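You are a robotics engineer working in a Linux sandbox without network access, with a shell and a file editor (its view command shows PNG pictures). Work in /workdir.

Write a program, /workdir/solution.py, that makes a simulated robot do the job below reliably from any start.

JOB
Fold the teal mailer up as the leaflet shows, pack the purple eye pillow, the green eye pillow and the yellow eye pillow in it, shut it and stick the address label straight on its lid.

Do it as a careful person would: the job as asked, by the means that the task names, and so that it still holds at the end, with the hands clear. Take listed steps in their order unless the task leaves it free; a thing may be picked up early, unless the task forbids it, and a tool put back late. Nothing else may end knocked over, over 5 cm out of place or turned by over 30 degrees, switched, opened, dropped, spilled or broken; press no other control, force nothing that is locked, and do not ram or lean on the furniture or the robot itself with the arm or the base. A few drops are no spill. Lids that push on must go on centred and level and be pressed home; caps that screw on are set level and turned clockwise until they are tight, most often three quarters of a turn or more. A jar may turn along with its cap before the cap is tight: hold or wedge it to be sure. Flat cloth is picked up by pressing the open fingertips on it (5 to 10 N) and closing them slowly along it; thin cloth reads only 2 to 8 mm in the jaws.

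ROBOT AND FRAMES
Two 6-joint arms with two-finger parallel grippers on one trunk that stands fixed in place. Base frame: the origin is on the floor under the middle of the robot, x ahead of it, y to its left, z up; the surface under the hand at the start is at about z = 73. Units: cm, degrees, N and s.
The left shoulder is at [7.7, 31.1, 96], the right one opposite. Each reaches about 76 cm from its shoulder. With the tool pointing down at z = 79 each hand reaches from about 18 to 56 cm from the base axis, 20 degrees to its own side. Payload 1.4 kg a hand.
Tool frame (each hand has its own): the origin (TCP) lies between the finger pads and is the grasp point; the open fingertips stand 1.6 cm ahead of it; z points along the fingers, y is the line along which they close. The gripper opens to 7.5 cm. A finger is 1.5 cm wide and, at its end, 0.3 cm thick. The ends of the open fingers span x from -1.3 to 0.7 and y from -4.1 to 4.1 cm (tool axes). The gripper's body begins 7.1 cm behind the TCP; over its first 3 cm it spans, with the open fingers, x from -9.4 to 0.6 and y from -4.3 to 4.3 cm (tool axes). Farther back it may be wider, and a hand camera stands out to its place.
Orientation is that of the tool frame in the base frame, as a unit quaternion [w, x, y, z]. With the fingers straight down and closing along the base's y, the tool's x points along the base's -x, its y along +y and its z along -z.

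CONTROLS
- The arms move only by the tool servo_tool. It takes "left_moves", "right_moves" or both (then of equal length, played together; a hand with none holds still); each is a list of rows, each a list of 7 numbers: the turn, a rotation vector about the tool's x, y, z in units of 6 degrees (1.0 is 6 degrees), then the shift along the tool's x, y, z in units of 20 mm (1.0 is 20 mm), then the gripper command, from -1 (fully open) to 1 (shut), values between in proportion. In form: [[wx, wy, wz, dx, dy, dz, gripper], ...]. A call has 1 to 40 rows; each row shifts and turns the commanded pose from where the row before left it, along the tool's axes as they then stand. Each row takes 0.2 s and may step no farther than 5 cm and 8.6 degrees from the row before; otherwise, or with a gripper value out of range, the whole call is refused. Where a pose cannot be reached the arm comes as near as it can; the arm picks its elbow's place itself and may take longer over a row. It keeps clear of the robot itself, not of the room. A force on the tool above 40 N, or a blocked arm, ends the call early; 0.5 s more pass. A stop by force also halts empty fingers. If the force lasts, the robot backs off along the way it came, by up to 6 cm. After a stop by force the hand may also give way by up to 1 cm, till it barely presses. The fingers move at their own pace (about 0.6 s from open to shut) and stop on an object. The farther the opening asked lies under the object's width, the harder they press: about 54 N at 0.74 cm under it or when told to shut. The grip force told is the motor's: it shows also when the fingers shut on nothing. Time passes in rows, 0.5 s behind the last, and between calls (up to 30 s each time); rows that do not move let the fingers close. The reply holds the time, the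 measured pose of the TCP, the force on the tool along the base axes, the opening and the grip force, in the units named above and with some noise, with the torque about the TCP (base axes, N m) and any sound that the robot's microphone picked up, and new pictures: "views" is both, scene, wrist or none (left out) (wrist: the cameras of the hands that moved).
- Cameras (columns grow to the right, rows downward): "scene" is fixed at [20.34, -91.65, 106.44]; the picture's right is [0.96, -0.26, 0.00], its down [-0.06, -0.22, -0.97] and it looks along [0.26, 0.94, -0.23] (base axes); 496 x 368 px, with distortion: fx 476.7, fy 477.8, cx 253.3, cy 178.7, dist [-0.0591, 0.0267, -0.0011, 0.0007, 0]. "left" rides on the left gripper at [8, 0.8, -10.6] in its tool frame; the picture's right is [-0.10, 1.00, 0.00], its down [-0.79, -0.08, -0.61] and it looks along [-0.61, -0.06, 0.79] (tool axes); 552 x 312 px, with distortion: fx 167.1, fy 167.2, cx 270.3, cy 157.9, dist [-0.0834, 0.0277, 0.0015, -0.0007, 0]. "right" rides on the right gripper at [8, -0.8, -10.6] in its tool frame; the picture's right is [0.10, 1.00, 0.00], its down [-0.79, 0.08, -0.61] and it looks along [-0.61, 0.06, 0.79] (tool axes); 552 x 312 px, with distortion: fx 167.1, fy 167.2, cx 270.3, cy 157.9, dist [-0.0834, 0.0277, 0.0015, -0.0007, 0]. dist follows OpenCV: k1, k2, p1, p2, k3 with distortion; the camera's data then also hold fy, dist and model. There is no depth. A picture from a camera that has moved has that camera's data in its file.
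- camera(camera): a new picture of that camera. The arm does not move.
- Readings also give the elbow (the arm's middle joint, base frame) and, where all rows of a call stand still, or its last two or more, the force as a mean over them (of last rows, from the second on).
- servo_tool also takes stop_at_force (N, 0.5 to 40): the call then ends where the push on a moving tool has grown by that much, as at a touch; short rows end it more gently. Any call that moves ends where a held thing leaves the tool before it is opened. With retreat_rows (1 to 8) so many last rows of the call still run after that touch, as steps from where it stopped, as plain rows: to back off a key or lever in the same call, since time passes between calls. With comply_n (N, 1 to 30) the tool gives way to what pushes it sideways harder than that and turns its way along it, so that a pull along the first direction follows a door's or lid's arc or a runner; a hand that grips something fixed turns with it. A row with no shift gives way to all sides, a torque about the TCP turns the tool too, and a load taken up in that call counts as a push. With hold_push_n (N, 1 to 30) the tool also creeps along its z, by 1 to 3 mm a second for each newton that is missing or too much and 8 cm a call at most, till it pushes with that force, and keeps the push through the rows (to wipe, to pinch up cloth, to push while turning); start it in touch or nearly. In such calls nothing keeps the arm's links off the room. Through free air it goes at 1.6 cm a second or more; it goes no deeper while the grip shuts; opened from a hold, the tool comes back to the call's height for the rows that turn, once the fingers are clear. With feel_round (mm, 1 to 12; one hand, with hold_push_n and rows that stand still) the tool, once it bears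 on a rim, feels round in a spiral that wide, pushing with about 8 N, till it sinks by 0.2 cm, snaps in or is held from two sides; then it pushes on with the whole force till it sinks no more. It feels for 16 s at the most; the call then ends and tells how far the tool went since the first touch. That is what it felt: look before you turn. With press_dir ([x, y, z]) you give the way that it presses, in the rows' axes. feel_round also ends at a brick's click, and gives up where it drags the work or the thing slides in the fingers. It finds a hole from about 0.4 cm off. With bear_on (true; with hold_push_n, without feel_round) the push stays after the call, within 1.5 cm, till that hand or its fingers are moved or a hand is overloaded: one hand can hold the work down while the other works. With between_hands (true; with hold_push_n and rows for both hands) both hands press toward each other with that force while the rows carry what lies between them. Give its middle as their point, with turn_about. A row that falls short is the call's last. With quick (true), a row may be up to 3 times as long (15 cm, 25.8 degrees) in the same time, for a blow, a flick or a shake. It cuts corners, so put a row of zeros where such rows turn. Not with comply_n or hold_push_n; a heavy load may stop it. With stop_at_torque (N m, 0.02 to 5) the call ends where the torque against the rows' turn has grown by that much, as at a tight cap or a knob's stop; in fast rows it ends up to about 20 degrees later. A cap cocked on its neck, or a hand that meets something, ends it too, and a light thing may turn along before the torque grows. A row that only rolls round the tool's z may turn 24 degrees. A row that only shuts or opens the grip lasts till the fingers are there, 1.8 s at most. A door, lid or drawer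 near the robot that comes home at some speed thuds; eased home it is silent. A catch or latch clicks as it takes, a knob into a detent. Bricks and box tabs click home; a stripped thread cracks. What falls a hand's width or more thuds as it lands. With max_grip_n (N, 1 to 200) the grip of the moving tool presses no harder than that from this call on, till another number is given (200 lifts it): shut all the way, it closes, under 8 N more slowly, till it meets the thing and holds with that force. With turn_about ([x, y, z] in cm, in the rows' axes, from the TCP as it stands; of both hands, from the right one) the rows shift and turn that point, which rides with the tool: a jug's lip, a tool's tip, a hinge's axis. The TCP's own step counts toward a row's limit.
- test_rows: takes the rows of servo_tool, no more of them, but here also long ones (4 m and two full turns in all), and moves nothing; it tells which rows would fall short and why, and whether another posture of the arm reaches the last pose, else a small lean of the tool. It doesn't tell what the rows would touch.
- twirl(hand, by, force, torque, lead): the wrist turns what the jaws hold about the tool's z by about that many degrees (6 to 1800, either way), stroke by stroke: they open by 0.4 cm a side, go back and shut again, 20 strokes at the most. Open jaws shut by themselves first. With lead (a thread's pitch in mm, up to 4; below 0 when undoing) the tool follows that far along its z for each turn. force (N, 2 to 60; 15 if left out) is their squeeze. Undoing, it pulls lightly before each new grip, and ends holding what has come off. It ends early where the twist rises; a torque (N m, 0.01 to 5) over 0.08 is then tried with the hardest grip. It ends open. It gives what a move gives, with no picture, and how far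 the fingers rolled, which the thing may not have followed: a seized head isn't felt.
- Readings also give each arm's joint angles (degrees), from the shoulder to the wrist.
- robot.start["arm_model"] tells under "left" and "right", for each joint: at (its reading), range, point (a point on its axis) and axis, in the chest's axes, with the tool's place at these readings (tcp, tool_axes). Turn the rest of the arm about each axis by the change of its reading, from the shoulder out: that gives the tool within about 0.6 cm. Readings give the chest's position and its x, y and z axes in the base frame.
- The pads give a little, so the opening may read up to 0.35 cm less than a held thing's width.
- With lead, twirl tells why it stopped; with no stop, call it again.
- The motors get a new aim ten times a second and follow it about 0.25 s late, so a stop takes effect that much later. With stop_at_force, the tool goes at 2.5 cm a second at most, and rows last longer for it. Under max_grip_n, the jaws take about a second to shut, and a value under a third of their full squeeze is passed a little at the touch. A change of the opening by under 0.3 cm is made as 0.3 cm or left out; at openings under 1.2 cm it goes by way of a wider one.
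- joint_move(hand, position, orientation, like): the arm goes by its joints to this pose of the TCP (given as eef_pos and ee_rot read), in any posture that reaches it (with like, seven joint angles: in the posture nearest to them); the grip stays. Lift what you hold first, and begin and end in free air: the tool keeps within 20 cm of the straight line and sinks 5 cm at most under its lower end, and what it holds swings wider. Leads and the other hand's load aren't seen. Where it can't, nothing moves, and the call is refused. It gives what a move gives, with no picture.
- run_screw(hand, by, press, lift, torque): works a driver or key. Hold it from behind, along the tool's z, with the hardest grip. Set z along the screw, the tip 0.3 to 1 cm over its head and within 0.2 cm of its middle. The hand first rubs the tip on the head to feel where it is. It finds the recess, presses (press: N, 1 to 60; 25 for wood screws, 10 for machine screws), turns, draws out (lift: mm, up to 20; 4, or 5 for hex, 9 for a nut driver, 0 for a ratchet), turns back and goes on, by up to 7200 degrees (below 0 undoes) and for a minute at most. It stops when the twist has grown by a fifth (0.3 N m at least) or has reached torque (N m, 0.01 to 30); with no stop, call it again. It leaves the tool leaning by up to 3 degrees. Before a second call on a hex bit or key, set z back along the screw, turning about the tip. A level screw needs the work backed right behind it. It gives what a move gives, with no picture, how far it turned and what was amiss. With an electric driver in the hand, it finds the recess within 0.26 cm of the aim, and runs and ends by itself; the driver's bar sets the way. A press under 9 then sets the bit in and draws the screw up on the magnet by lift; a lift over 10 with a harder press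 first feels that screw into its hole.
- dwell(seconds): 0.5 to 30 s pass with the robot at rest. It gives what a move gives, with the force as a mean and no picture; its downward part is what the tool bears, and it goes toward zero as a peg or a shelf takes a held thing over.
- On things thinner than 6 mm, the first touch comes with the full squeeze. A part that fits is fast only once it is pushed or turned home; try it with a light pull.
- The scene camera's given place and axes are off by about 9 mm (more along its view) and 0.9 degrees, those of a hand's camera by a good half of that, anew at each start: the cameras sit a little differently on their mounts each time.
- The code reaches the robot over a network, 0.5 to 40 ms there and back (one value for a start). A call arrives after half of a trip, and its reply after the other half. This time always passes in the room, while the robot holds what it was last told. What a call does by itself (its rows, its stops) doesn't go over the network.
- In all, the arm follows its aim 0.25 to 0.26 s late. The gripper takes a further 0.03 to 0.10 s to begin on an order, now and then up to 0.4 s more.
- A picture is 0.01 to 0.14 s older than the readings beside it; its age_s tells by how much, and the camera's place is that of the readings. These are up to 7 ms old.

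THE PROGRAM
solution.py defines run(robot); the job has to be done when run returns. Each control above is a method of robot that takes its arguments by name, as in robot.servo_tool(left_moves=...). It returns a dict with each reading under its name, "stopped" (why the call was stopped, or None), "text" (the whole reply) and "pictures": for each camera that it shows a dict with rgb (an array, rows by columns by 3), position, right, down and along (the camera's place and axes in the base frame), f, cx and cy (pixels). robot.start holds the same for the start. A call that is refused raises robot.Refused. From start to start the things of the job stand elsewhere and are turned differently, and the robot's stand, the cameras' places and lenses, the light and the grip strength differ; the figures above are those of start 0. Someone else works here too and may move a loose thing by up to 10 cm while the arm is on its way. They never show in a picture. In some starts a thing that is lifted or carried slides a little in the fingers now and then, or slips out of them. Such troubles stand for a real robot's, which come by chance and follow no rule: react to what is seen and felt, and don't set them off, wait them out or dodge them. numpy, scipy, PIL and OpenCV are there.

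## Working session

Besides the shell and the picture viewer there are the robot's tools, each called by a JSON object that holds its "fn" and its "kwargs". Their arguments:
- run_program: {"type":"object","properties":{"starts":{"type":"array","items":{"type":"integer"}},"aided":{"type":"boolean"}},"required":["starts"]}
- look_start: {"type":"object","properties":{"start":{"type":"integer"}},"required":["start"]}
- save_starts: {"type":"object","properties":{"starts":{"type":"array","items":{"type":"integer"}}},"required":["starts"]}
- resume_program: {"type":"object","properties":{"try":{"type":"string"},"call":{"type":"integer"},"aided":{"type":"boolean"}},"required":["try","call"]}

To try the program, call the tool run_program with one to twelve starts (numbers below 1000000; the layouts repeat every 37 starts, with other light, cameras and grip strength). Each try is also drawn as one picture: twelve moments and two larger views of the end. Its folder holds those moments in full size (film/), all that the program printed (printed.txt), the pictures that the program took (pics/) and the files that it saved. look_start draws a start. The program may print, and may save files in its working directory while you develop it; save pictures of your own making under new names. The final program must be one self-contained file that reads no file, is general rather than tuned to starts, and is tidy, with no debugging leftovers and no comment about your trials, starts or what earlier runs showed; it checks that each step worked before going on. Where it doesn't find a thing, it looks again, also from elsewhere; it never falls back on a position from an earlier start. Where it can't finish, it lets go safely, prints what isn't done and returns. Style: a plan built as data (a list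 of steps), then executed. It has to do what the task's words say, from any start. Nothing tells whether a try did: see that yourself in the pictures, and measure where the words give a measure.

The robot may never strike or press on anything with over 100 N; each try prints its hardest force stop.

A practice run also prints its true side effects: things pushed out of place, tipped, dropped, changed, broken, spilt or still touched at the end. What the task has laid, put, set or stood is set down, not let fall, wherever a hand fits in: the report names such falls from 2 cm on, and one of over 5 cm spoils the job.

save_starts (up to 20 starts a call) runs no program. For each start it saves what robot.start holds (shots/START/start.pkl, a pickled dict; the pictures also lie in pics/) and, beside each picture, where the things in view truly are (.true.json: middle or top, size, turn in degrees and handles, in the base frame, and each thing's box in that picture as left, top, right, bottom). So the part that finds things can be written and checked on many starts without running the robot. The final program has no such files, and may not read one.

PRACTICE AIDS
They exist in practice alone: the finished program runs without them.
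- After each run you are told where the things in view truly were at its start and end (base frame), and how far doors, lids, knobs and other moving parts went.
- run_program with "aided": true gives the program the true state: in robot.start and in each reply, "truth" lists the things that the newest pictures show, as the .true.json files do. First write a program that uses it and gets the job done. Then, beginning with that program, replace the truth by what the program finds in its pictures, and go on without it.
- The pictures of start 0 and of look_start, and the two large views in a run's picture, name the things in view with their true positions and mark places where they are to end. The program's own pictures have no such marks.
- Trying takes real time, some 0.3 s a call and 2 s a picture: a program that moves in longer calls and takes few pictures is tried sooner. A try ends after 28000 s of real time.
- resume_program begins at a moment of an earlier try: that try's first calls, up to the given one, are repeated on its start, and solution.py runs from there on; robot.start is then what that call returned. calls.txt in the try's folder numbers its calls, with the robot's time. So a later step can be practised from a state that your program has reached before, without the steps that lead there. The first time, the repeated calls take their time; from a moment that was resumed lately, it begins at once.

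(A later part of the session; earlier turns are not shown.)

```bash
cd /workdir && wc -l src/* && cat src/8b_fold*
```

```text
   127 src/1_geometry.py
   303 src/2_arms.py
   123 src/3_card.py
   268 src/4_sight.py
   116 src/5_eyes.py
   144 src/6_things.py
   290 src/7a_poses.py
   191 src/7b_moves.py
   248 src/8a_survey.py
   384 src/8b_fold.py
   247 src/8c_finish.py
    68 src/9_plan.py
  2509 total
# ---------------------------------------------------------------- folding the tray

class Folder(Surveyor):
    """Folds the walls. A step that finds its work done already returns at once."""

    def __init__(self, robot):
        super().__init__(robot)
        self.clicks_before, self.back_aim = {}, 89.5

    def bent(self, name, angle):
        return self.card.angle[name] >= angle

    def check(self, h, angles, *least, doubt=10):
        """Look whether the creases rest at about these angles, and at least at those given after them."""
        self.expect(angles, doubt, {name: self.card.angle[name] for name in angles})
        self.see_card(h)
        for name, low in zip(angles, least):
            self.require_bent(name, low)

    def lies_at(self, part, slack=1):
        return (np.abs(self.sites[part] - self.card.place()) < slack * vec(1.5, 1.5, 4)).all()

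    def shift(self, h, part):
        """Slide the card, which the hand holds, to the site for a part of the work."""
        if self.lies_at(part):
            return
        moved, way = self.card.copy(self.sites[part]), self.way[h]
        goal = way.turned(self.card.centre, rot(EZ, moved.yaw - self.card.yaw)).but(moved.centre - self.card.centre)
        self.move(h, goal, speed=5, turn=12)
        self.card = moved

    def slide(self, h, part, force):
        """Ease the pressure on the card, shift it and press it down again."""
        self.move(h, self.way[h].but(F=-EZ))
        self.shift(h, part)
        self.move(h, self.way[h].but(F=-force * EZ))

    def hold_down(self, u, v, tilts, force):
        def make():
            inward = max(self.edge + 1.5 - self.card.at(u, v)[0], 0)
            ways = [pin(self.card, u + inward, v, *tilts, roll) for roll in (0, 5, 10, 15, 20)]
            return self.choose(RIGHT, lambda way: [way.but(F=-force * EZ)], ways)[0][0]

        self.approach(RIGHT, lambda: make().but(11 * EZ))
        way = make()
        self.move(RIGHT, way.but(1.2 * EZ), way.but(.6 * EZ), way, way.but(F=-force * EZ), speed=15)

    def pinch_up(self, h, way, length, turn):
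        """Pinch a flat panel between its crease and its edge and roll the hand; False if the edge slips off."""
        def standing(p, o):
            return way.but(p=p, at=vec(way.at[0], np.sign(way.at[1]) * (o / 2 + .15), way.at[2]))

        def pressing(way, force):
            give = abs(self.arm[h].sag(self.arm[h].joints(way), way.but(F=-EZ), 1)[3])
            return way.but(F=-force * EZ / max(1, force * give / (MOST_GIVE * .9 ** self.driver.blockings)))

        out = unit(way.R[:, 1] * (1, 1, 0)) * -np.sign(way.at[1])
        axis, p = np.cross(out, EZ), way.p + out * (way.o - length - .6)
        self.move(h, way.but(2 * EZ), way.but(EZ), speed=15)
        self.driver.settle(h, .2)
        self.move(h, way, pressing(way.but(T=-.3 * axis), 13), speed=4, hold=1)
        self.move(h, pressing(standing(p, length - .1).but(o=0, T=-.3 * axis), 13), hold=8, grip=8)
        held = self.gap(h, length - .2)
        p = self.driver.point(h, standing(p, held).at)
        for a, give in ((14, .8), (turn, 1.5)):
            if self.gap(h, held) > max(held - give, length - 1.5):
                self.move(h, pressing(standing(p, held).but(R=rot(axis, a) @ way.R, o=0), 14), turn=20)
        if self.gap(h, held) < max(held, length - .5) - 1.5:
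            self.lift(h, 2 * EZ)
            self.move(h, way.but(5 * EZ), grip=200)
            return False
        self.driver.wait(3)
        way = standing(p - .3 * out, 7.5).but(o=7.5, F=-4 * EZ)
        self.move(h, way.but(R=self.way[h].R), hold=1, grip=200)
        self.move(h, way, pressing(way, 12))
        self.lift(h, 8 * EZ)
        return True

    def prise(self, name, u, v, length, tilts, turn, enough):
        """Raise a panel on the left so far that a finger gets under it."""
        def make(tilt):
            return flat_pinch(self.card, u, v, length, self.card.ori(tilt), min(7.5, length + 1.3))

        def pressed(tilt):
            return [rolled(self.card, make(tilt), a).but(F=-14 * EZ) for a in (0, turn)]

        for _ in range(5):
            if self.bent(name, enough):
                return
            (tilt,), _ = self.choose(LEFT, pressed, tilts)
            self.approach(LEFT, lambda: make(tilt).but(9 * EZ))
            raised = self.pinch_up(LEFT, make(tilt), length, turn)
            self.check(LEFT, {name: .55 * turn - 6 if raised else self.card.angle[name]}, doubt=6)
        self.require_bent(name, enough)

    def lay_straight(self):
        """Press on the flat card with both hands and draw it to its site."""
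        def make(card, h, u, v, tilt):
            return pin(card, u, SIDE[h] * v, tilt, SIDE[h] * 10)

        def stroke(h, *place):
            start, end = (make(card, h, *place) for card in (self.card, there))
            force = 12 * ((end.p - start.p) / max(norm(end.p - start.p), 2) * .55 - EZ)
            return [start.but(2 * EZ), start, start.but(F=-12 * EZ), start.but(F=force), end.but(F=force),
                    end.but(F=-6 * EZ), end, end.but(9 * EZ)]

        def stops(h, *place):
            return [way.but(x * EX) for way in stroke(h, *place)[3:5] for x in (0, 2.5)]

        there = self.card.copy(self.sites['flat'])
        for _ in range(4):
            if self.lies_at('flat'):
                return
            places = {h: self.choose(h, lambda *place: stops(h, *place), (0, -4, 4, 9), (14, 8), (-15, -30, 0, 12))[0]
                      for h in HANDS}
            self.go(LEFT, make(self.card, LEFT, *places[LEFT]).but(9 * EZ))
            self.approach(RIGHT, lambda: make(self.card, RIGHT, *places[RIGHT]).but(9 * EZ))
            ways = {h: stroke(h, *places[h]) for h in HANDS}
            self.driver.move({h: ways[h][:1] for h in HANDS}, speed=15)
            self.driver.move({h: ways[h][1:-1] for h in HANDS}, speed=5, turn=12)
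            self.driver.move({h: ways[h][-1:] for h in HANDS}, speed=15)
            before, self.card = self.card.place(), there
            if not self.look(*HANDS, places=np.linspace(before, there.place(), 4)[:3]):
                self.inspect(*HANDS)
        self.require(self.lies_at('flat', 2), 'the mailer does not follow the hands')

    def onto_lid(self):
        self.approach(LEFT, lambda: round_lid(self.card, self.card.angle['back'])[0])
        self.move(LEFT, *round_lid(self.card, self.card.angle['back']))

    def off_lid(self, a):
        far, near = round_lid(self.card, a)
        self.move(LEFT, near, hold=1)
        self.move(LEFT, far)

    def raise_back(self):
        """Get under the left wing and lift the lid, and the back wall with it, right over."""
        self.hold_down(-3.4, -8.4, (-10, -50), 20)
        self.approach(LEFT, lambda: under_wing(self.card, 16.7).but(9 * EZ))
        self.move(LEFT, under_wing(self.card, 16.7), under_wing(self.card, 11), speed=6)
        self.move(LEFT, under_lid(self.card, 8), hold=3)
        self.move(LEFT, *(under_lid(self.card, a) for a in (16, 25, 35, 45, 55)), speed=6)
        over = [under_lid(self.card, a) for a in range(66, 147, 10)]
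        self.move(LEFT, *over[:None if self.rooms(LEFT, over[-1:])[0] > -1.2 else -1], speed=8)
        self.move(LEFT, *(under_lid(self.card, a, 70) for a in (115, 100, 85, 70)), speed=8)
        self.off_lid(68)
        self.lift(RIGHT, 11 * EZ)
        self.check(LEFT, {'back': 69, 'lid': 0, 'left wing': 15}, 45)

    def crease_back(self):
        """Press the back wall nearly flat, so that it springs back to nearly upright."""
        self.hold_down(-5.2, -14.8, (5, -35), 22)
        a = min(self.card.angle['back'] - 10, 65)
        self.go(LEFT, behind_wall(self.card, a, 180, out=8))
        self.move(LEFT, behind_wall(self.card, a, 180), *(behind_wall(self.card, a, 72) for a in range(70, 141, 10)),
                  speed=8)
        for a, push in ((148, 5), (152, 11), (156, 16)):
            self.move(LEFT, behind_wall(self.card, a, 0, push), speed=4, hold=2)
        self.move(LEFT, *(behind_wall(self.card, a, 90) for a in (145, 132, 119, 106, 93, 80, 72)),
                  behind_wall(self.card, 72, 180, out=8), speed=9)
        self.lift(RIGHT, 11 * EZ)
        self.expect({'left back ear': -12, 'right back ear': -12, 'right wing': -4}, 6)
        self.check(LEFT, {'back': 80}, 72, doubt=6)

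    def carry_by_lid(self):
        self.onto_lid()
        a = self.card.angle['back']
        way = under_lid(self.card, a, 180, 0, 0)
        self.move(LEFT, way.but(o=2.5, at=tip(.9)))
        self.move(LEFT, way, hold=2, grip=200)
        self.require_grip(LEFT, 'lid')
        self.shift(LEFT, 'front')
        self.require_grip(LEFT, 'lid')
        self.off_lid(a)
        self.check(LEFT, {'back': a}, 65, doubt=4)

    def over_front(self):
        """The right hand's rear finger comes to stand on the base, with the other one before the front wall."""
        self.approach(RIGHT, lambda: wall_clamp(self.card, 7.5, 0, -5.9).but(11 * EZ))
        way = wall_clamp(self.card, 7.5, 0, -5.9)
        self.move(RIGHT, way.but(4.5 * EZ), way.but(EZ), way, way.but(F=-11 * EZ), speed=14)

    def raise_front(self):
        """Lift the front wall by its left ear, and hand it over to the right hand."""
        self.prise('left front ear', -9.5, 10.5, 6.02, (0, -10), 40, 9)
        self.go(LEFT, ear_handle(self.card, 0, 2.2, 5).but(7 * EZ))
        self.hold_down(.5, -6, (-22, -25), 21)
        self.look(LEFT, aim=LEFT)
        self.move(LEFT, *(ear_handle(self.card, 0, 2.2, out).but(.5 * EZ) for out in (5, 0)))
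        self.move(LEFT, ear_handle(self.card, 0), hold=4, grip=15)
        self.require_grip(LEFT, 'front ear')
        self.expect({'front': 35, 'left front ear': 28}, 8)
        self.move(LEFT, *(ear_handle(self.card, a) for a in range(10, 71, 10)), speed=5)
        self.driver.wait(3)
        self.move(LEFT, ear_handle(self.card, 35).slack())
        self.lift(RIGHT, 11 * EZ)
        self.over_front()
        self.require_grip(LEFT, 'front ear')
        self.move(LEFT, *(ear_handle(self.card, a) for a in (46, 58, 70)), speed=6)
        self.move(RIGHT, wall_clamp(self.card, 3.2, 11), hold=2)
        self.move(LEFT, ear_handle(self.card, 68, 3), ear_handle(self.card, 68, 3, 5).but(1.5 * EZ), grip=200)
        self.move(LEFT, hover(self.way[LEFT], 7), speed=14)
        self.expect({'left front ear': 16}, 6)

    def clamp_front(self):
        """Shut the right hand on the front wall: it comes upright between the fingers."""
        if self.bent('front', 25):
            self.over_front()
        else:
            self.raise_front()
        self.move(RIGHT, *(wall_clamp(self.card, o) for o in np.arange(self.way[RIGHT].o - .4, 1.8, -.4)),
                  wall_clamp(self.card, 0, 11, -6.65), hold=4, grip=200)
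        self.move(RIGHT, self.way[RIGHT].but(F=-17 * EZ))
        self.require_grip(RIGHT, 'front wall')
        self.accept(RIGHT)
        self.expect({'front': 87}, 4)

    def fold_ear(self, h, wall):
        """Push an ear right over, so that it springs back to about a right angle."""
        name, back = f'{h} {wall} ear', wall == 'back'
        for _ in range(3):
            if self.bent(name, 76):
                return
            start = -26 if self.card.angle[name] < 50 else 5
            self.approach(h, lambda: hover(beside_ear(self.card, h, wall, start), 6 if back else 3))
            angles = start, *np.linspace(start + 16, 165 if back else 152, 13)
            self.move(h, beside_ear(self.card, h, wall, start), *(behind_ear(self.card, h, wall, a) for a in angles),
                      speed=7, hold=3)
            self.lift(h, self.card.towards(-1.5 if back else 1.5, 0, 7))
            self.expect({name: 84})
            self.see_card(h)
        self.require_bent(name, 68)

    def tap_back(self):
        """Freshen the back wall's crease."""
        self.onto_lid()
        self.move(LEFT, *(under_lid(self.card, a, 75, 6, 0) for a in (88, 100, 85)))
        self.off_lid(79)
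        self.check(LEFT, {'back': 78}, 66, doubt=6)

    def draw_down(self, level):
        """Lower the left hand, against friction, until its fingertips are at this level; gives where they are."""
        for _ in range(8):
            high = self.driver.point(LEFT, tip())[2] - level
            if high < .07:
                break
            self.move(LEFT, self.way[LEFT].but(-min(high, .3) * EZ), speed=1, hold=1)
        return self.driver.point(LEFT, tip())

    def hold_ears(self):
        """Pinch the tips of both left ears and draw them down: that holds both walls just short of upright.

        The side wall catches on a back wall that is drawn too far, and on the ears of one that is not drawn far enough.
        """
        def over():
            return ear_tips(self.card, self.card.angle['back'], 5).but(self.card.towards(-2, .5, 9))

        self.approach(LEFT, over)
        card, a = self.card, min(self.card.angle['back'], 87)
        way = ear_tips(card, a, 5).but(card.towards(0, .5))
        self.move(LEFT, way.but(card.towards(-1, 0, 4)), way)
        self.driver.settle(LEFT, .2)
        self.move(LEFT, ear_tips(card, a, 1.3), hold=2)
        self.move(LEFT, ear_tips(card, a), hold=6, grip=8)
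        level = self.driver.point(LEFT, tip())[2] - .105 * (self.back_aim - a)
        self.move(LEFT, *(ear_tips(card, b, 0, 1.5) for b in np.linspace(a, self.back_aim - 5, 4)[1:]), speed=3, hold=1)
        reached = self.draw_down(level)
        self.move(LEFT, self.way[LEFT].but(), hold=2, grip=200)
        self.require_grip(LEFT, 'ears', .4, .3)
        self.move(RIGHT, self.way[RIGHT].slack(o=3), hold=2)
        self.lift(RIGHT, 10 * EZ)
        self.move(LEFT, self.way[LEFT].slack(p=vec(*self.way[LEFT].p[:2], reached[2] + .5)))
        self.shift(LEFT, RIGHT)
        self.move(LEFT, self.way[LEFT].but(-.3 * EZ, F=-12 * EZ))
        self.expect({'left back ear': 90, 'left front ear': 90}, 5, {'front': 55})
        self.check(RIGHT, {'front': 87, 'back': 87}, 74, doubt=5)
        self.back_aim -= .6 * np.clip(self.card.angle['back'] - 88, -5, 5)
        self.require_bent('back', 83.8, 90.7)

    def clear_wing(self, h):
        """Bend a wing, and the lid with it, a little backwards: else the side wall catches on its edge."""
        if self.bent(f'{h} outer', 20):
            return
        way = before_wing(self.card, h, 3)
        self.go(h, way.but(self.card.towards(-2, SIDE[h], 2)))
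        self.move(h, way, before_wing(self.card, h, 11.2), speed=7, hold=2)
        self.move(h, way)
        self.expect({f'{h} wing': -3, 'lid': -6}, 4)

    def roll_side(self, h):
        """Roll a side wall up, over the ears and down inside. The other hand tips the tray if the wall lies flat."""
        def over():
            return hover(under_side(self.card, h, 25.7), 9)

        g = OTHER[h]
        self.approach(h, over)
        if not self.lies_at(h, 1.5):
            self.slide(g, h, 12)
            self.approach(h, over)
        card, held = self.card, self.way[g]
        flat = card.on(f'{h} inner', 0, SIDE[h] * 24.3)[2] < TABLE + 4
        ways, tipped = rolls(card, h, flat), held.turned(card.at(0, SIDE[g] * 10.8), rot(card.towards(SIDE[h], 0), 7))
        if flat:
            self.move(g, held.but(F=-3 * EZ), tipped.but(F=-3 * EZ), turn=15)
        self.move(h, *(under_side(card, h, v) for v in ((25.7, 22.6) if flat else (23, 20.5))))
        self.driver.move({g: [held.but(F=-3 * EZ) if flat else held, held], h: ways[:2]}, turn=15)
        self.move(h, *ways[2:6], speed=8)
        self.move(h, *ways[6:], speed=5)
        self.expect({f'{h} outer': 47, f'{h} top': 45, f'{h} inner': 40}, 15)

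    def shut_side(self, h):
        """Shut the fingers on the double wall. If its tabs catch on the base, it is lifted a little."""
        def closing(o, z):
            return Way(self.card.at(1.9, SIDE[h] * 11, z), self.card.ori(-44), o, tip(SIDE[h] * o / 2))

        self.move(h, closing(2.6, 3.2), closing(1.7, 3.5), closing(0, 3.8).but(self.card.towards(0, -.5 * SIDE[h])),
                  hold=4, grip=35, speed=2)
        if 1.1 < self.gap(h, .9) < 2.3:
            self.move(h, self.way[h].but(.7 * EZ), hold=4, grip=200)
        self.require_grip(h, 'side wall', 1.1, .5)

    def press_side(self, h, ease, force):
        """Squeeze the wall, so that its tabs stand over their slots, lean on it and ease the grip till they sink."""
        palm = palm_on_side(self.card, h, 1.4)
        self.move(h, palm.but(.3 * EZ), speed=4, hold=1)
        self.move(h, self.way[h].but(o=0), hold=4, grip=200)
        self.require_grip(h, 'side wall', 1.1, .5)
        self.move(h, palm.but(o=0, F=-force * EZ), hold=1)
        self.move(h, self.way[h].but(o=self.gap(h, .85) - ease), hold=4)
        self.move(h, self.way[h].but(o=1.4, F=-14 * EZ), hold=3)

    def latch_side(self, h):
        self.move(h, self.way[h].slack(o=1.4), hold=2)
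        for ease, force in ((.08, 18), (.07, 18), (.11, 21), (.07, 21), (.14, 21)):
            if not self.locked(h):
                with contextlib.suppress(Trouble):
                    self.press_side(h, ease, force)

    def lock_side(self, h):
        self.clicks_before.setdefault(h, self.driver.clicks)
        for _ in range(3):
            self.roll_side(h)
            with contextlib.suppress(Trouble):
                self.shut_side(h)
                self.latch_side(h)
            self.move(h, self.way[h].slack(.8 * EZ))
            self.move(h, self.way[h].but(o=max(self.driver.opening(h), 2.5)), hold=2, grip=200)
            if self.locked(h):
                return self.expect(ROLLED[h], 2)
            self.off_side(h)
        raise Trouble(f'the {h} side wall does not lock')

    def seat_side(self, h):
        """Press a wall that has clicked right down."""
        palm = palm_on_side(self.card, h, 1.4)
        self.move(h, palm.but(.3 * EZ), palm, palm.but(F=-16 * EZ), speed=4, hold=3)

    def locked(self, h):
        return self.driver.clicks > self.clicks_before.get(h, np.inf)

    def grip_side(self, u, z, tilt):
        """The right hand, which stands round the right wall, takes hold of it."""
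        way = side_grip(self.card, RIGHT, u, z, tilt, 2.6)
        self.move(RIGHT, way.but(EZ), way)
        self.move(RIGHT, way.but(o=0), hold=3, grip=200)
        self.require_grip(RIGHT, 'side wall', .95, .35)

    def slide_tray(self, part, force):
        self.slide(RIGHT, part, force)
        self.require_grip(RIGHT, 'side wall', .95, .35)

    def take_tray(self, part, u, z, tilt, force):
        """Slide the tray to a site by its right wall, and keep it pressed to the table there."""
        self.approach(RIGHT, lambda: side_grip(self.card, RIGHT, u, 3, tilt, 2.6).but(self.card.towards(-2, 0, 7)))
        self.grip_side(u, z, tilt)
        self.slide_tray(part, force)

    def off_side(self, h):
        way, o = self.way[h].slack(), min(self.driver.opening(h) + 2, 7.5)
        self.move(h, way)
        self.move(h, way.but(o=o), hold=1, grip=200)
        self.move(h, way.but(self.card.towards(-4, 0, 9), o=o), speed=14)
```

```bash
cd /workdir && cat src/7b_moves* src/9_plan*
```

```text
# ---------------------------------------------------------------- getting about

def hover(way, up):
    """Above a waypoint, with the fingers nearer to plumb."""
    return way.slack(up * EZ, R=from_rotvec(.4 * np.cross(way.R[:, 2], -EZ)) @ way.R)


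def home(h):
    return Way(vec(31, 33 * SIDE[h], 93), DOWN)


class Worker:
    """Moves the hands round the things on the table and keeps track of the card."""

    def __init__(self, robot):
        self.driver = Driver(robot)
        self.eyes, self.arm, self.way = Eyes(self.driver), self.driver.arm, self.driver.way
        self.card, self.unsure, self.rivals = None, {}, []
        self.blocks, self.sites, self.held, self.edge = {}, {}, {}, 0

    def move(self, h, *ways, **options):
        self.driver.move({h: list(ways)}, **options)

    def room(self, h, Q, opening, card, fingers):
        """Room to spare at each posture."""
        other = self.arm[OTHER[h]].balls(self.driver.aim[OTHER[h]], self.way[OTHER[h]].o)
        return np.min(list(clearance(self.arm[h].balls(Q, opening), other, card, self.blocks, fingers).values()), 0)

    def rooms(self, h, ways, card=None, fingers=False, elbow=0):
        """Room to spare at each waypoint, counting that of the joints too, and the least bend asked of the elbow."""
        Q = self.arm[h].solve(np.array([w.point() for w in ways]), np.array([w.R for w in ways]))
        pressing = Q + [self.arm[h].sag(q, way, 1) for q, way in zip(Q, ways)]
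        return np.min([self.room(h, Q, ways[0].o or 0, card, fingers), (Arm.margin(Q) - 4) / 3, (Q[:, 2] - elbow) / 6,
                       clearance(self.arm[h].balls(pressing, 0))['shelf'] + 1.2], 0)

    def choose(self, h, make, *choices, **obstacles):
        """The first choice for which the waypoints that `make` gives have room, or else the roomiest; and its room."""
        options = sorted(itertools.product(*map(enumerate, choices)), key=lambda o: sum(rank for rank, _ in o))
        options = [[value for _, value in option] for option in options]
        rooms = self.rooms(h, [way for option in options for way in make(*option)], **obstacles)
        rooms = np.minimum(rooms.reshape(len(options), -1).min(1), .2)
        return options[rooms.argmax()], rooms.max()

    def route(self, h, goal, opening):
        """Postures that lead to the goal round the card, the other things and the other arm."""
        arm, start, card = self.arm[h], self.driver.aim[h], self.card and self.card.raised()

        def room(Q):
            tips = arm.balls(Q, opening)[0][..., 2].min(-1) - TABLE - 1
            return np.minimum(self.room(h, Q, opening, card, fingers=True), tips)

        def lack(vias):
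            stops = [start, *vias, goal]
            Q = np.vstack([np.linspace(a, b, int(np.abs(b - a).max() / 3) + 2) for a, b in zip(stops, stops[1:])])
            away = norm(arm.true(Q)[0][:, None] - places)
            return (np.minimum((at_ends - .3 + .2 * away).min(1), 1.5) - room(Q)).max()

        at_ends, places = room(np.array([start, goal])), arm.true(np.array([start, goal]))[0]
        random, best = np.random.default_rng(0), (lack([]), [])
        for i in range(240):
            if best[0] <= 0:
                break
            vias = []
            for t in [random.uniform(.2, .8)] if i % 2 else (.1, .9):
                p, R = arm.true(start + t * (goal - start))
                aside = vec(-4, 3 * SIDE[h], 6) + 5 * random.normal(size=3)
                vias.append(arm.solve(p + aside * min(.4 + i / 30, 1.5), R))
            if arm.margin(np.array(vias)).min() > 3:
                best = min(best, (lack(vias), vias), key=lambda found: found[0])
        if best[0] > 2.5:
            raise Trouble(f'no free way for the {h} hand')
        return best[1]

    def go(self, h, way):
        """Travel through free air."""
        self.driver.set_offset(h, ZERO)
        vias = self.route(h, self.arm[h].joints(way), max(way.o or 0, self.way[h].o))
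        vias = [Way(*self.arm[h].true(q), way.o, joint=True) for q in vias]
        self.move(h, *vias, way.but(joint=True), speed=24, turn=42)

    def lift(self, h, shift):
        self.move(h, self.way[h].slack(), self.way[h].slack(shift), speed=14)

    def home(self, *hands):
        for h in hands:
            self.go(h, home(h))

    def accept(self, h):
        """Let a hand that has taken hold of something stay where it has got to."""
        way = self.way[h]
        self.move(h, way.but((self.driver.point(h, way.at) - way.p) * (1, 1, 0)))

    def require(self, condition, trouble):
        if not condition:
            raise Trouble(trouble)

    def gap(self, h, expected):
        """The opening of a hand."""
        return self.driver.opening(h)

    def require_grip(self, h, what, thickness=.3, tolerance=.2):
        self.require(abs(self.gap(h, thickness) - thickness) < tolerance, f'the {h} hand does not hold the {what}')

    def require_bent(self, name, low, high=180):
        angle = self.card.angle[name]
        self.require(low <= angle <= high, f'the {name} panel stands at {angle:.0f} degrees')

    def let_go(self, h):
        """Open a hand a little and draw it back along its fingers, or upwards if there is no room for that."""
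        way = self.way[h].slack()
        self.move(h, way)
        if way.o < max(self.driver.opening(h) - .3, 2.5):
            way = way.but(o=np.clip(self.driver.opening(h) + 1.5, 2.5, 7.5))
            self.move(h, way, hold=2, grip=200)
        (up, back), _ = self.choose(h, lambda up, back: [way.but(back * unit(up * EZ - way.R[:, 2]))],
                                    (0, 1, 4), (8, 5))
        self.move(h, way.but(back * unit(up * EZ - way.R[:, 2])), speed=8)

    def free_hands(self):
        """Take the hands off the card, however they hold it."""
        for h in sorted(HANDS, key=lambda h: norm(self.way[h].F)):
            near = cKDTree(self.card.cloud()).query(self.driver.point(h, tip()))[0] < 5 if self.card else False
            if near and h not in self.held:
                self.let_go(h)

    def give_up(self):
        """Let go of everything and take the hands away, as far as that can be done."""
        self.held.clear()
        for action in (self.free_hands, *(lambda h=h: self.go(h, home(h).but(o=3)) for h in HANDS)):
            with contextlib.suppress(Trouble, self.driver.robot.Refused):
                action()

    def recover(self):
        self.free_hands()
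        if self.held:
            self.home(LEFT)
        elif self.card:
            self.unsure = {name: 12 for name in self.unsure}
            self.inspect(*HANDS)

    def expect(self, angles, doubt=10, *rivals):
        """The next look starts from these angles, and also from any rivals."""
        self.card, self.rivals = self.card.copy(angles=angles), self.rivals + list(rivals)
        self.unsure.update(dict.fromkeys(angles, doubt))

    def views(self, *cameras):
        return [self.eyes.view(self.eyes.shoot(camera)) for camera in cameras]

    def look(self, *hands, aim=None, places=()):
        """Fit the card to new pictures; tells whether it was seen. The hand `aim` learns how far off it stands."""
        views = self.views(*hands, SCENE)
        guesses = [self.card, *(self.card.copy(angles=angles) for angles in self.rivals), *map(self.card.copy, places)]
        fit = track(guesses, views, self.unsure)
        if fit.matched < 30 or fit.share < .5:
            return False
        self.card = self.card.copy(fit.card.place(), {name: fit.card.angle[name] for name in self.unsure})
        self.rivals = []
        self.unsure = {name: 3 if name in ('front', 'back', 'lid') else min(fit.doubt[name], 6) for name in self.unsure}
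        if aim:
            error, eye = fit.errors[hands.index(aim)], views[hands.index(aim)].p
            offset = error[:3] + np.cross(np.radians(error[3:]), self.driver.point(aim, tip()) - eye)
            self.driver.set_offset(aim, np.clip(offset, -.5, .5))
        return True

    def approach(self, h, make):
        """Go to the waypoint that `make` gives and look at the card; follow it if it has been moved."""
        for _ in range(3):
            before = make()
            self.go(h, before)
            if not self.look(h, aim=h):
                self.inspect(h)
                self.go(h, make())
                return
            if norm(make().p - before.p) < 1.5:
                return

    def see_card(self, h):
        if not self.look(h):
            self.inspect(h)

    def inspect(self, *hands):
        """Look at the card from one place after another until it is seen."""
        for u, v, z, tilt, lean in ((-9, 19, 15, -20, 20), (-12, 10, 20, -25, 5), (0, 27, 20, 0, 35)):
            for h in hands:
                place = np.maximum(self.card.at(u, SIDE[h] * v, z), (29, -50, 0))
                self.go(h, Way(place, self.card.ori(tilt, SIDE[h] * lean)))
            if self.look(*hands):
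                return
        raise Trouble('the mailer is not in sight')


# ---------------------------------------------------------------- the plan

# A stage has its steps and, afterwards, the steps that take the hands off. When a step fails, the hands let go, the
# card is looked at and the stage starts anew, unless the test in `done` tells that its work is done by then.
Stage = collections.namedtuple('Stage', 'name steps afterwards done', defaults=([], None))
PLAN = [
    Stage('find the things', [('survey',), ('choose_sites',)]),
    Stage('clear the work place', [('clear_pillows',)], [('home', LEFT)]),
    Stage('lay the mailer straight', [('lay_straight',)]),
    Stage('raise the back wall', [('prise', 'left wing', 19.6, 9.7, 5.34, (-35, -38, -42), 38, 11), ('raise_back',)],
          done=('bent', 'back', 45)),
    Stage('crease the back wall', [('crease_back',)]),
    Stage('slide the mailer back', [('carry_by_lid',)], [('home', RIGHT)]),
    Stage('fold the front and the right side',
          [('clamp_front',), ('fold_ear', LEFT, 'back'), ('fold_ear', LEFT, 'front'), ('tap_back',), ('hold_ears',),
           ('fold_ear', RIGHT, 'back'), ('fold_ear', RIGHT, 'front'), ('clear_wing', RIGHT), ('lock_side', RIGHT)],
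          [('off_side', LEFT), ('home', LEFT), ('seat_side', RIGHT), ('off_side', RIGHT)], ('locked', RIGHT)),
    Stage('fold the left side',
          [('take_tray', LEFT, 1.5, 1, -38, 12), ('fold_ear', LEFT, 'back'), ('fold_ear', LEFT, 'front'),
           ('clear_wing', LEFT), ('lock_side', LEFT)],
          [('off_side', LEFT), ('home', LEFT), ('slide_tray', 'pack', 1), ('off_side', RIGHT), ('home', RIGHT)],
          ('locked', LEFT)),
    *[Stage(f'pack the {colour} eye pillow', [('pack', colour)]) for colour in COLOURS],
    Stage('fold the flaps of the lid',
          [('home', LEFT), ('take_tray', 'lid', -1, 3, -42, 10), ('fold_tuck',), ('start_wing', LEFT),
           ('fold_wing', LEFT), ('off_side', RIGHT), ('start_wing', RIGHT), ('fold_wing', RIGHT),
           ('off_wing', RIGHT, 0, 2), ('crease_lid',)], done=('bent', 'lid', 18)),
    Stage('tuck the lid in', [('bend_tuck',), ('lower_lid',), ('press_lid',)], done=('bent', 'lid', 64)),
    Stage('press the lid home', [('press_home',)], [('home', LEFT)]),
    Stage('stick the label on',
          [('take_label',), ('home', LEFT), ('lay_label',), ('release_label',), ('press_label',), ('check_label',)]),
    Stage('take the hands away', [('home', *HANDS)]),
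]
ATTEMPTS = 4


def do_steps(job, steps):
    """Gives the trouble, if there is any."""
    try:
        for name, *arguments in steps:
            getattr(job, name)(*arguments)
    except (Trouble, job.driver.robot.Refused) as trouble:
        return trouble
    return None


def do_stage(job, stage):
    """Gives the last trouble if the stage has not worked in the end."""
    trouble = do_steps(job, stage.steps)
    for _ in range(ATTEMPTS - 1):
        if not trouble:
            break
        trouble = do_steps(job, [('recover',)])
        if not trouble and stage.done and getattr(job, stage.done[0])(*stage.done[1:]):
            return None
        trouble = trouble or do_steps(job, stage.steps)
    return trouble or do_steps(job, stage.afterwards) and do_steps(job, [('recover',)])


def run(robot):
    job = Job(robot)
    for i, stage in enumerate(PLAN):
        trouble = do_stage(job, stage)
        if trouble:
            job.give_up()
            print(f'Could not {stage.name}: {trouble}. Not done: ' + ', '.join(rest.name for rest in PLAN[i:]) + '.')
            return
    print('The mailer is folded, packed, shut and labelled.')
```

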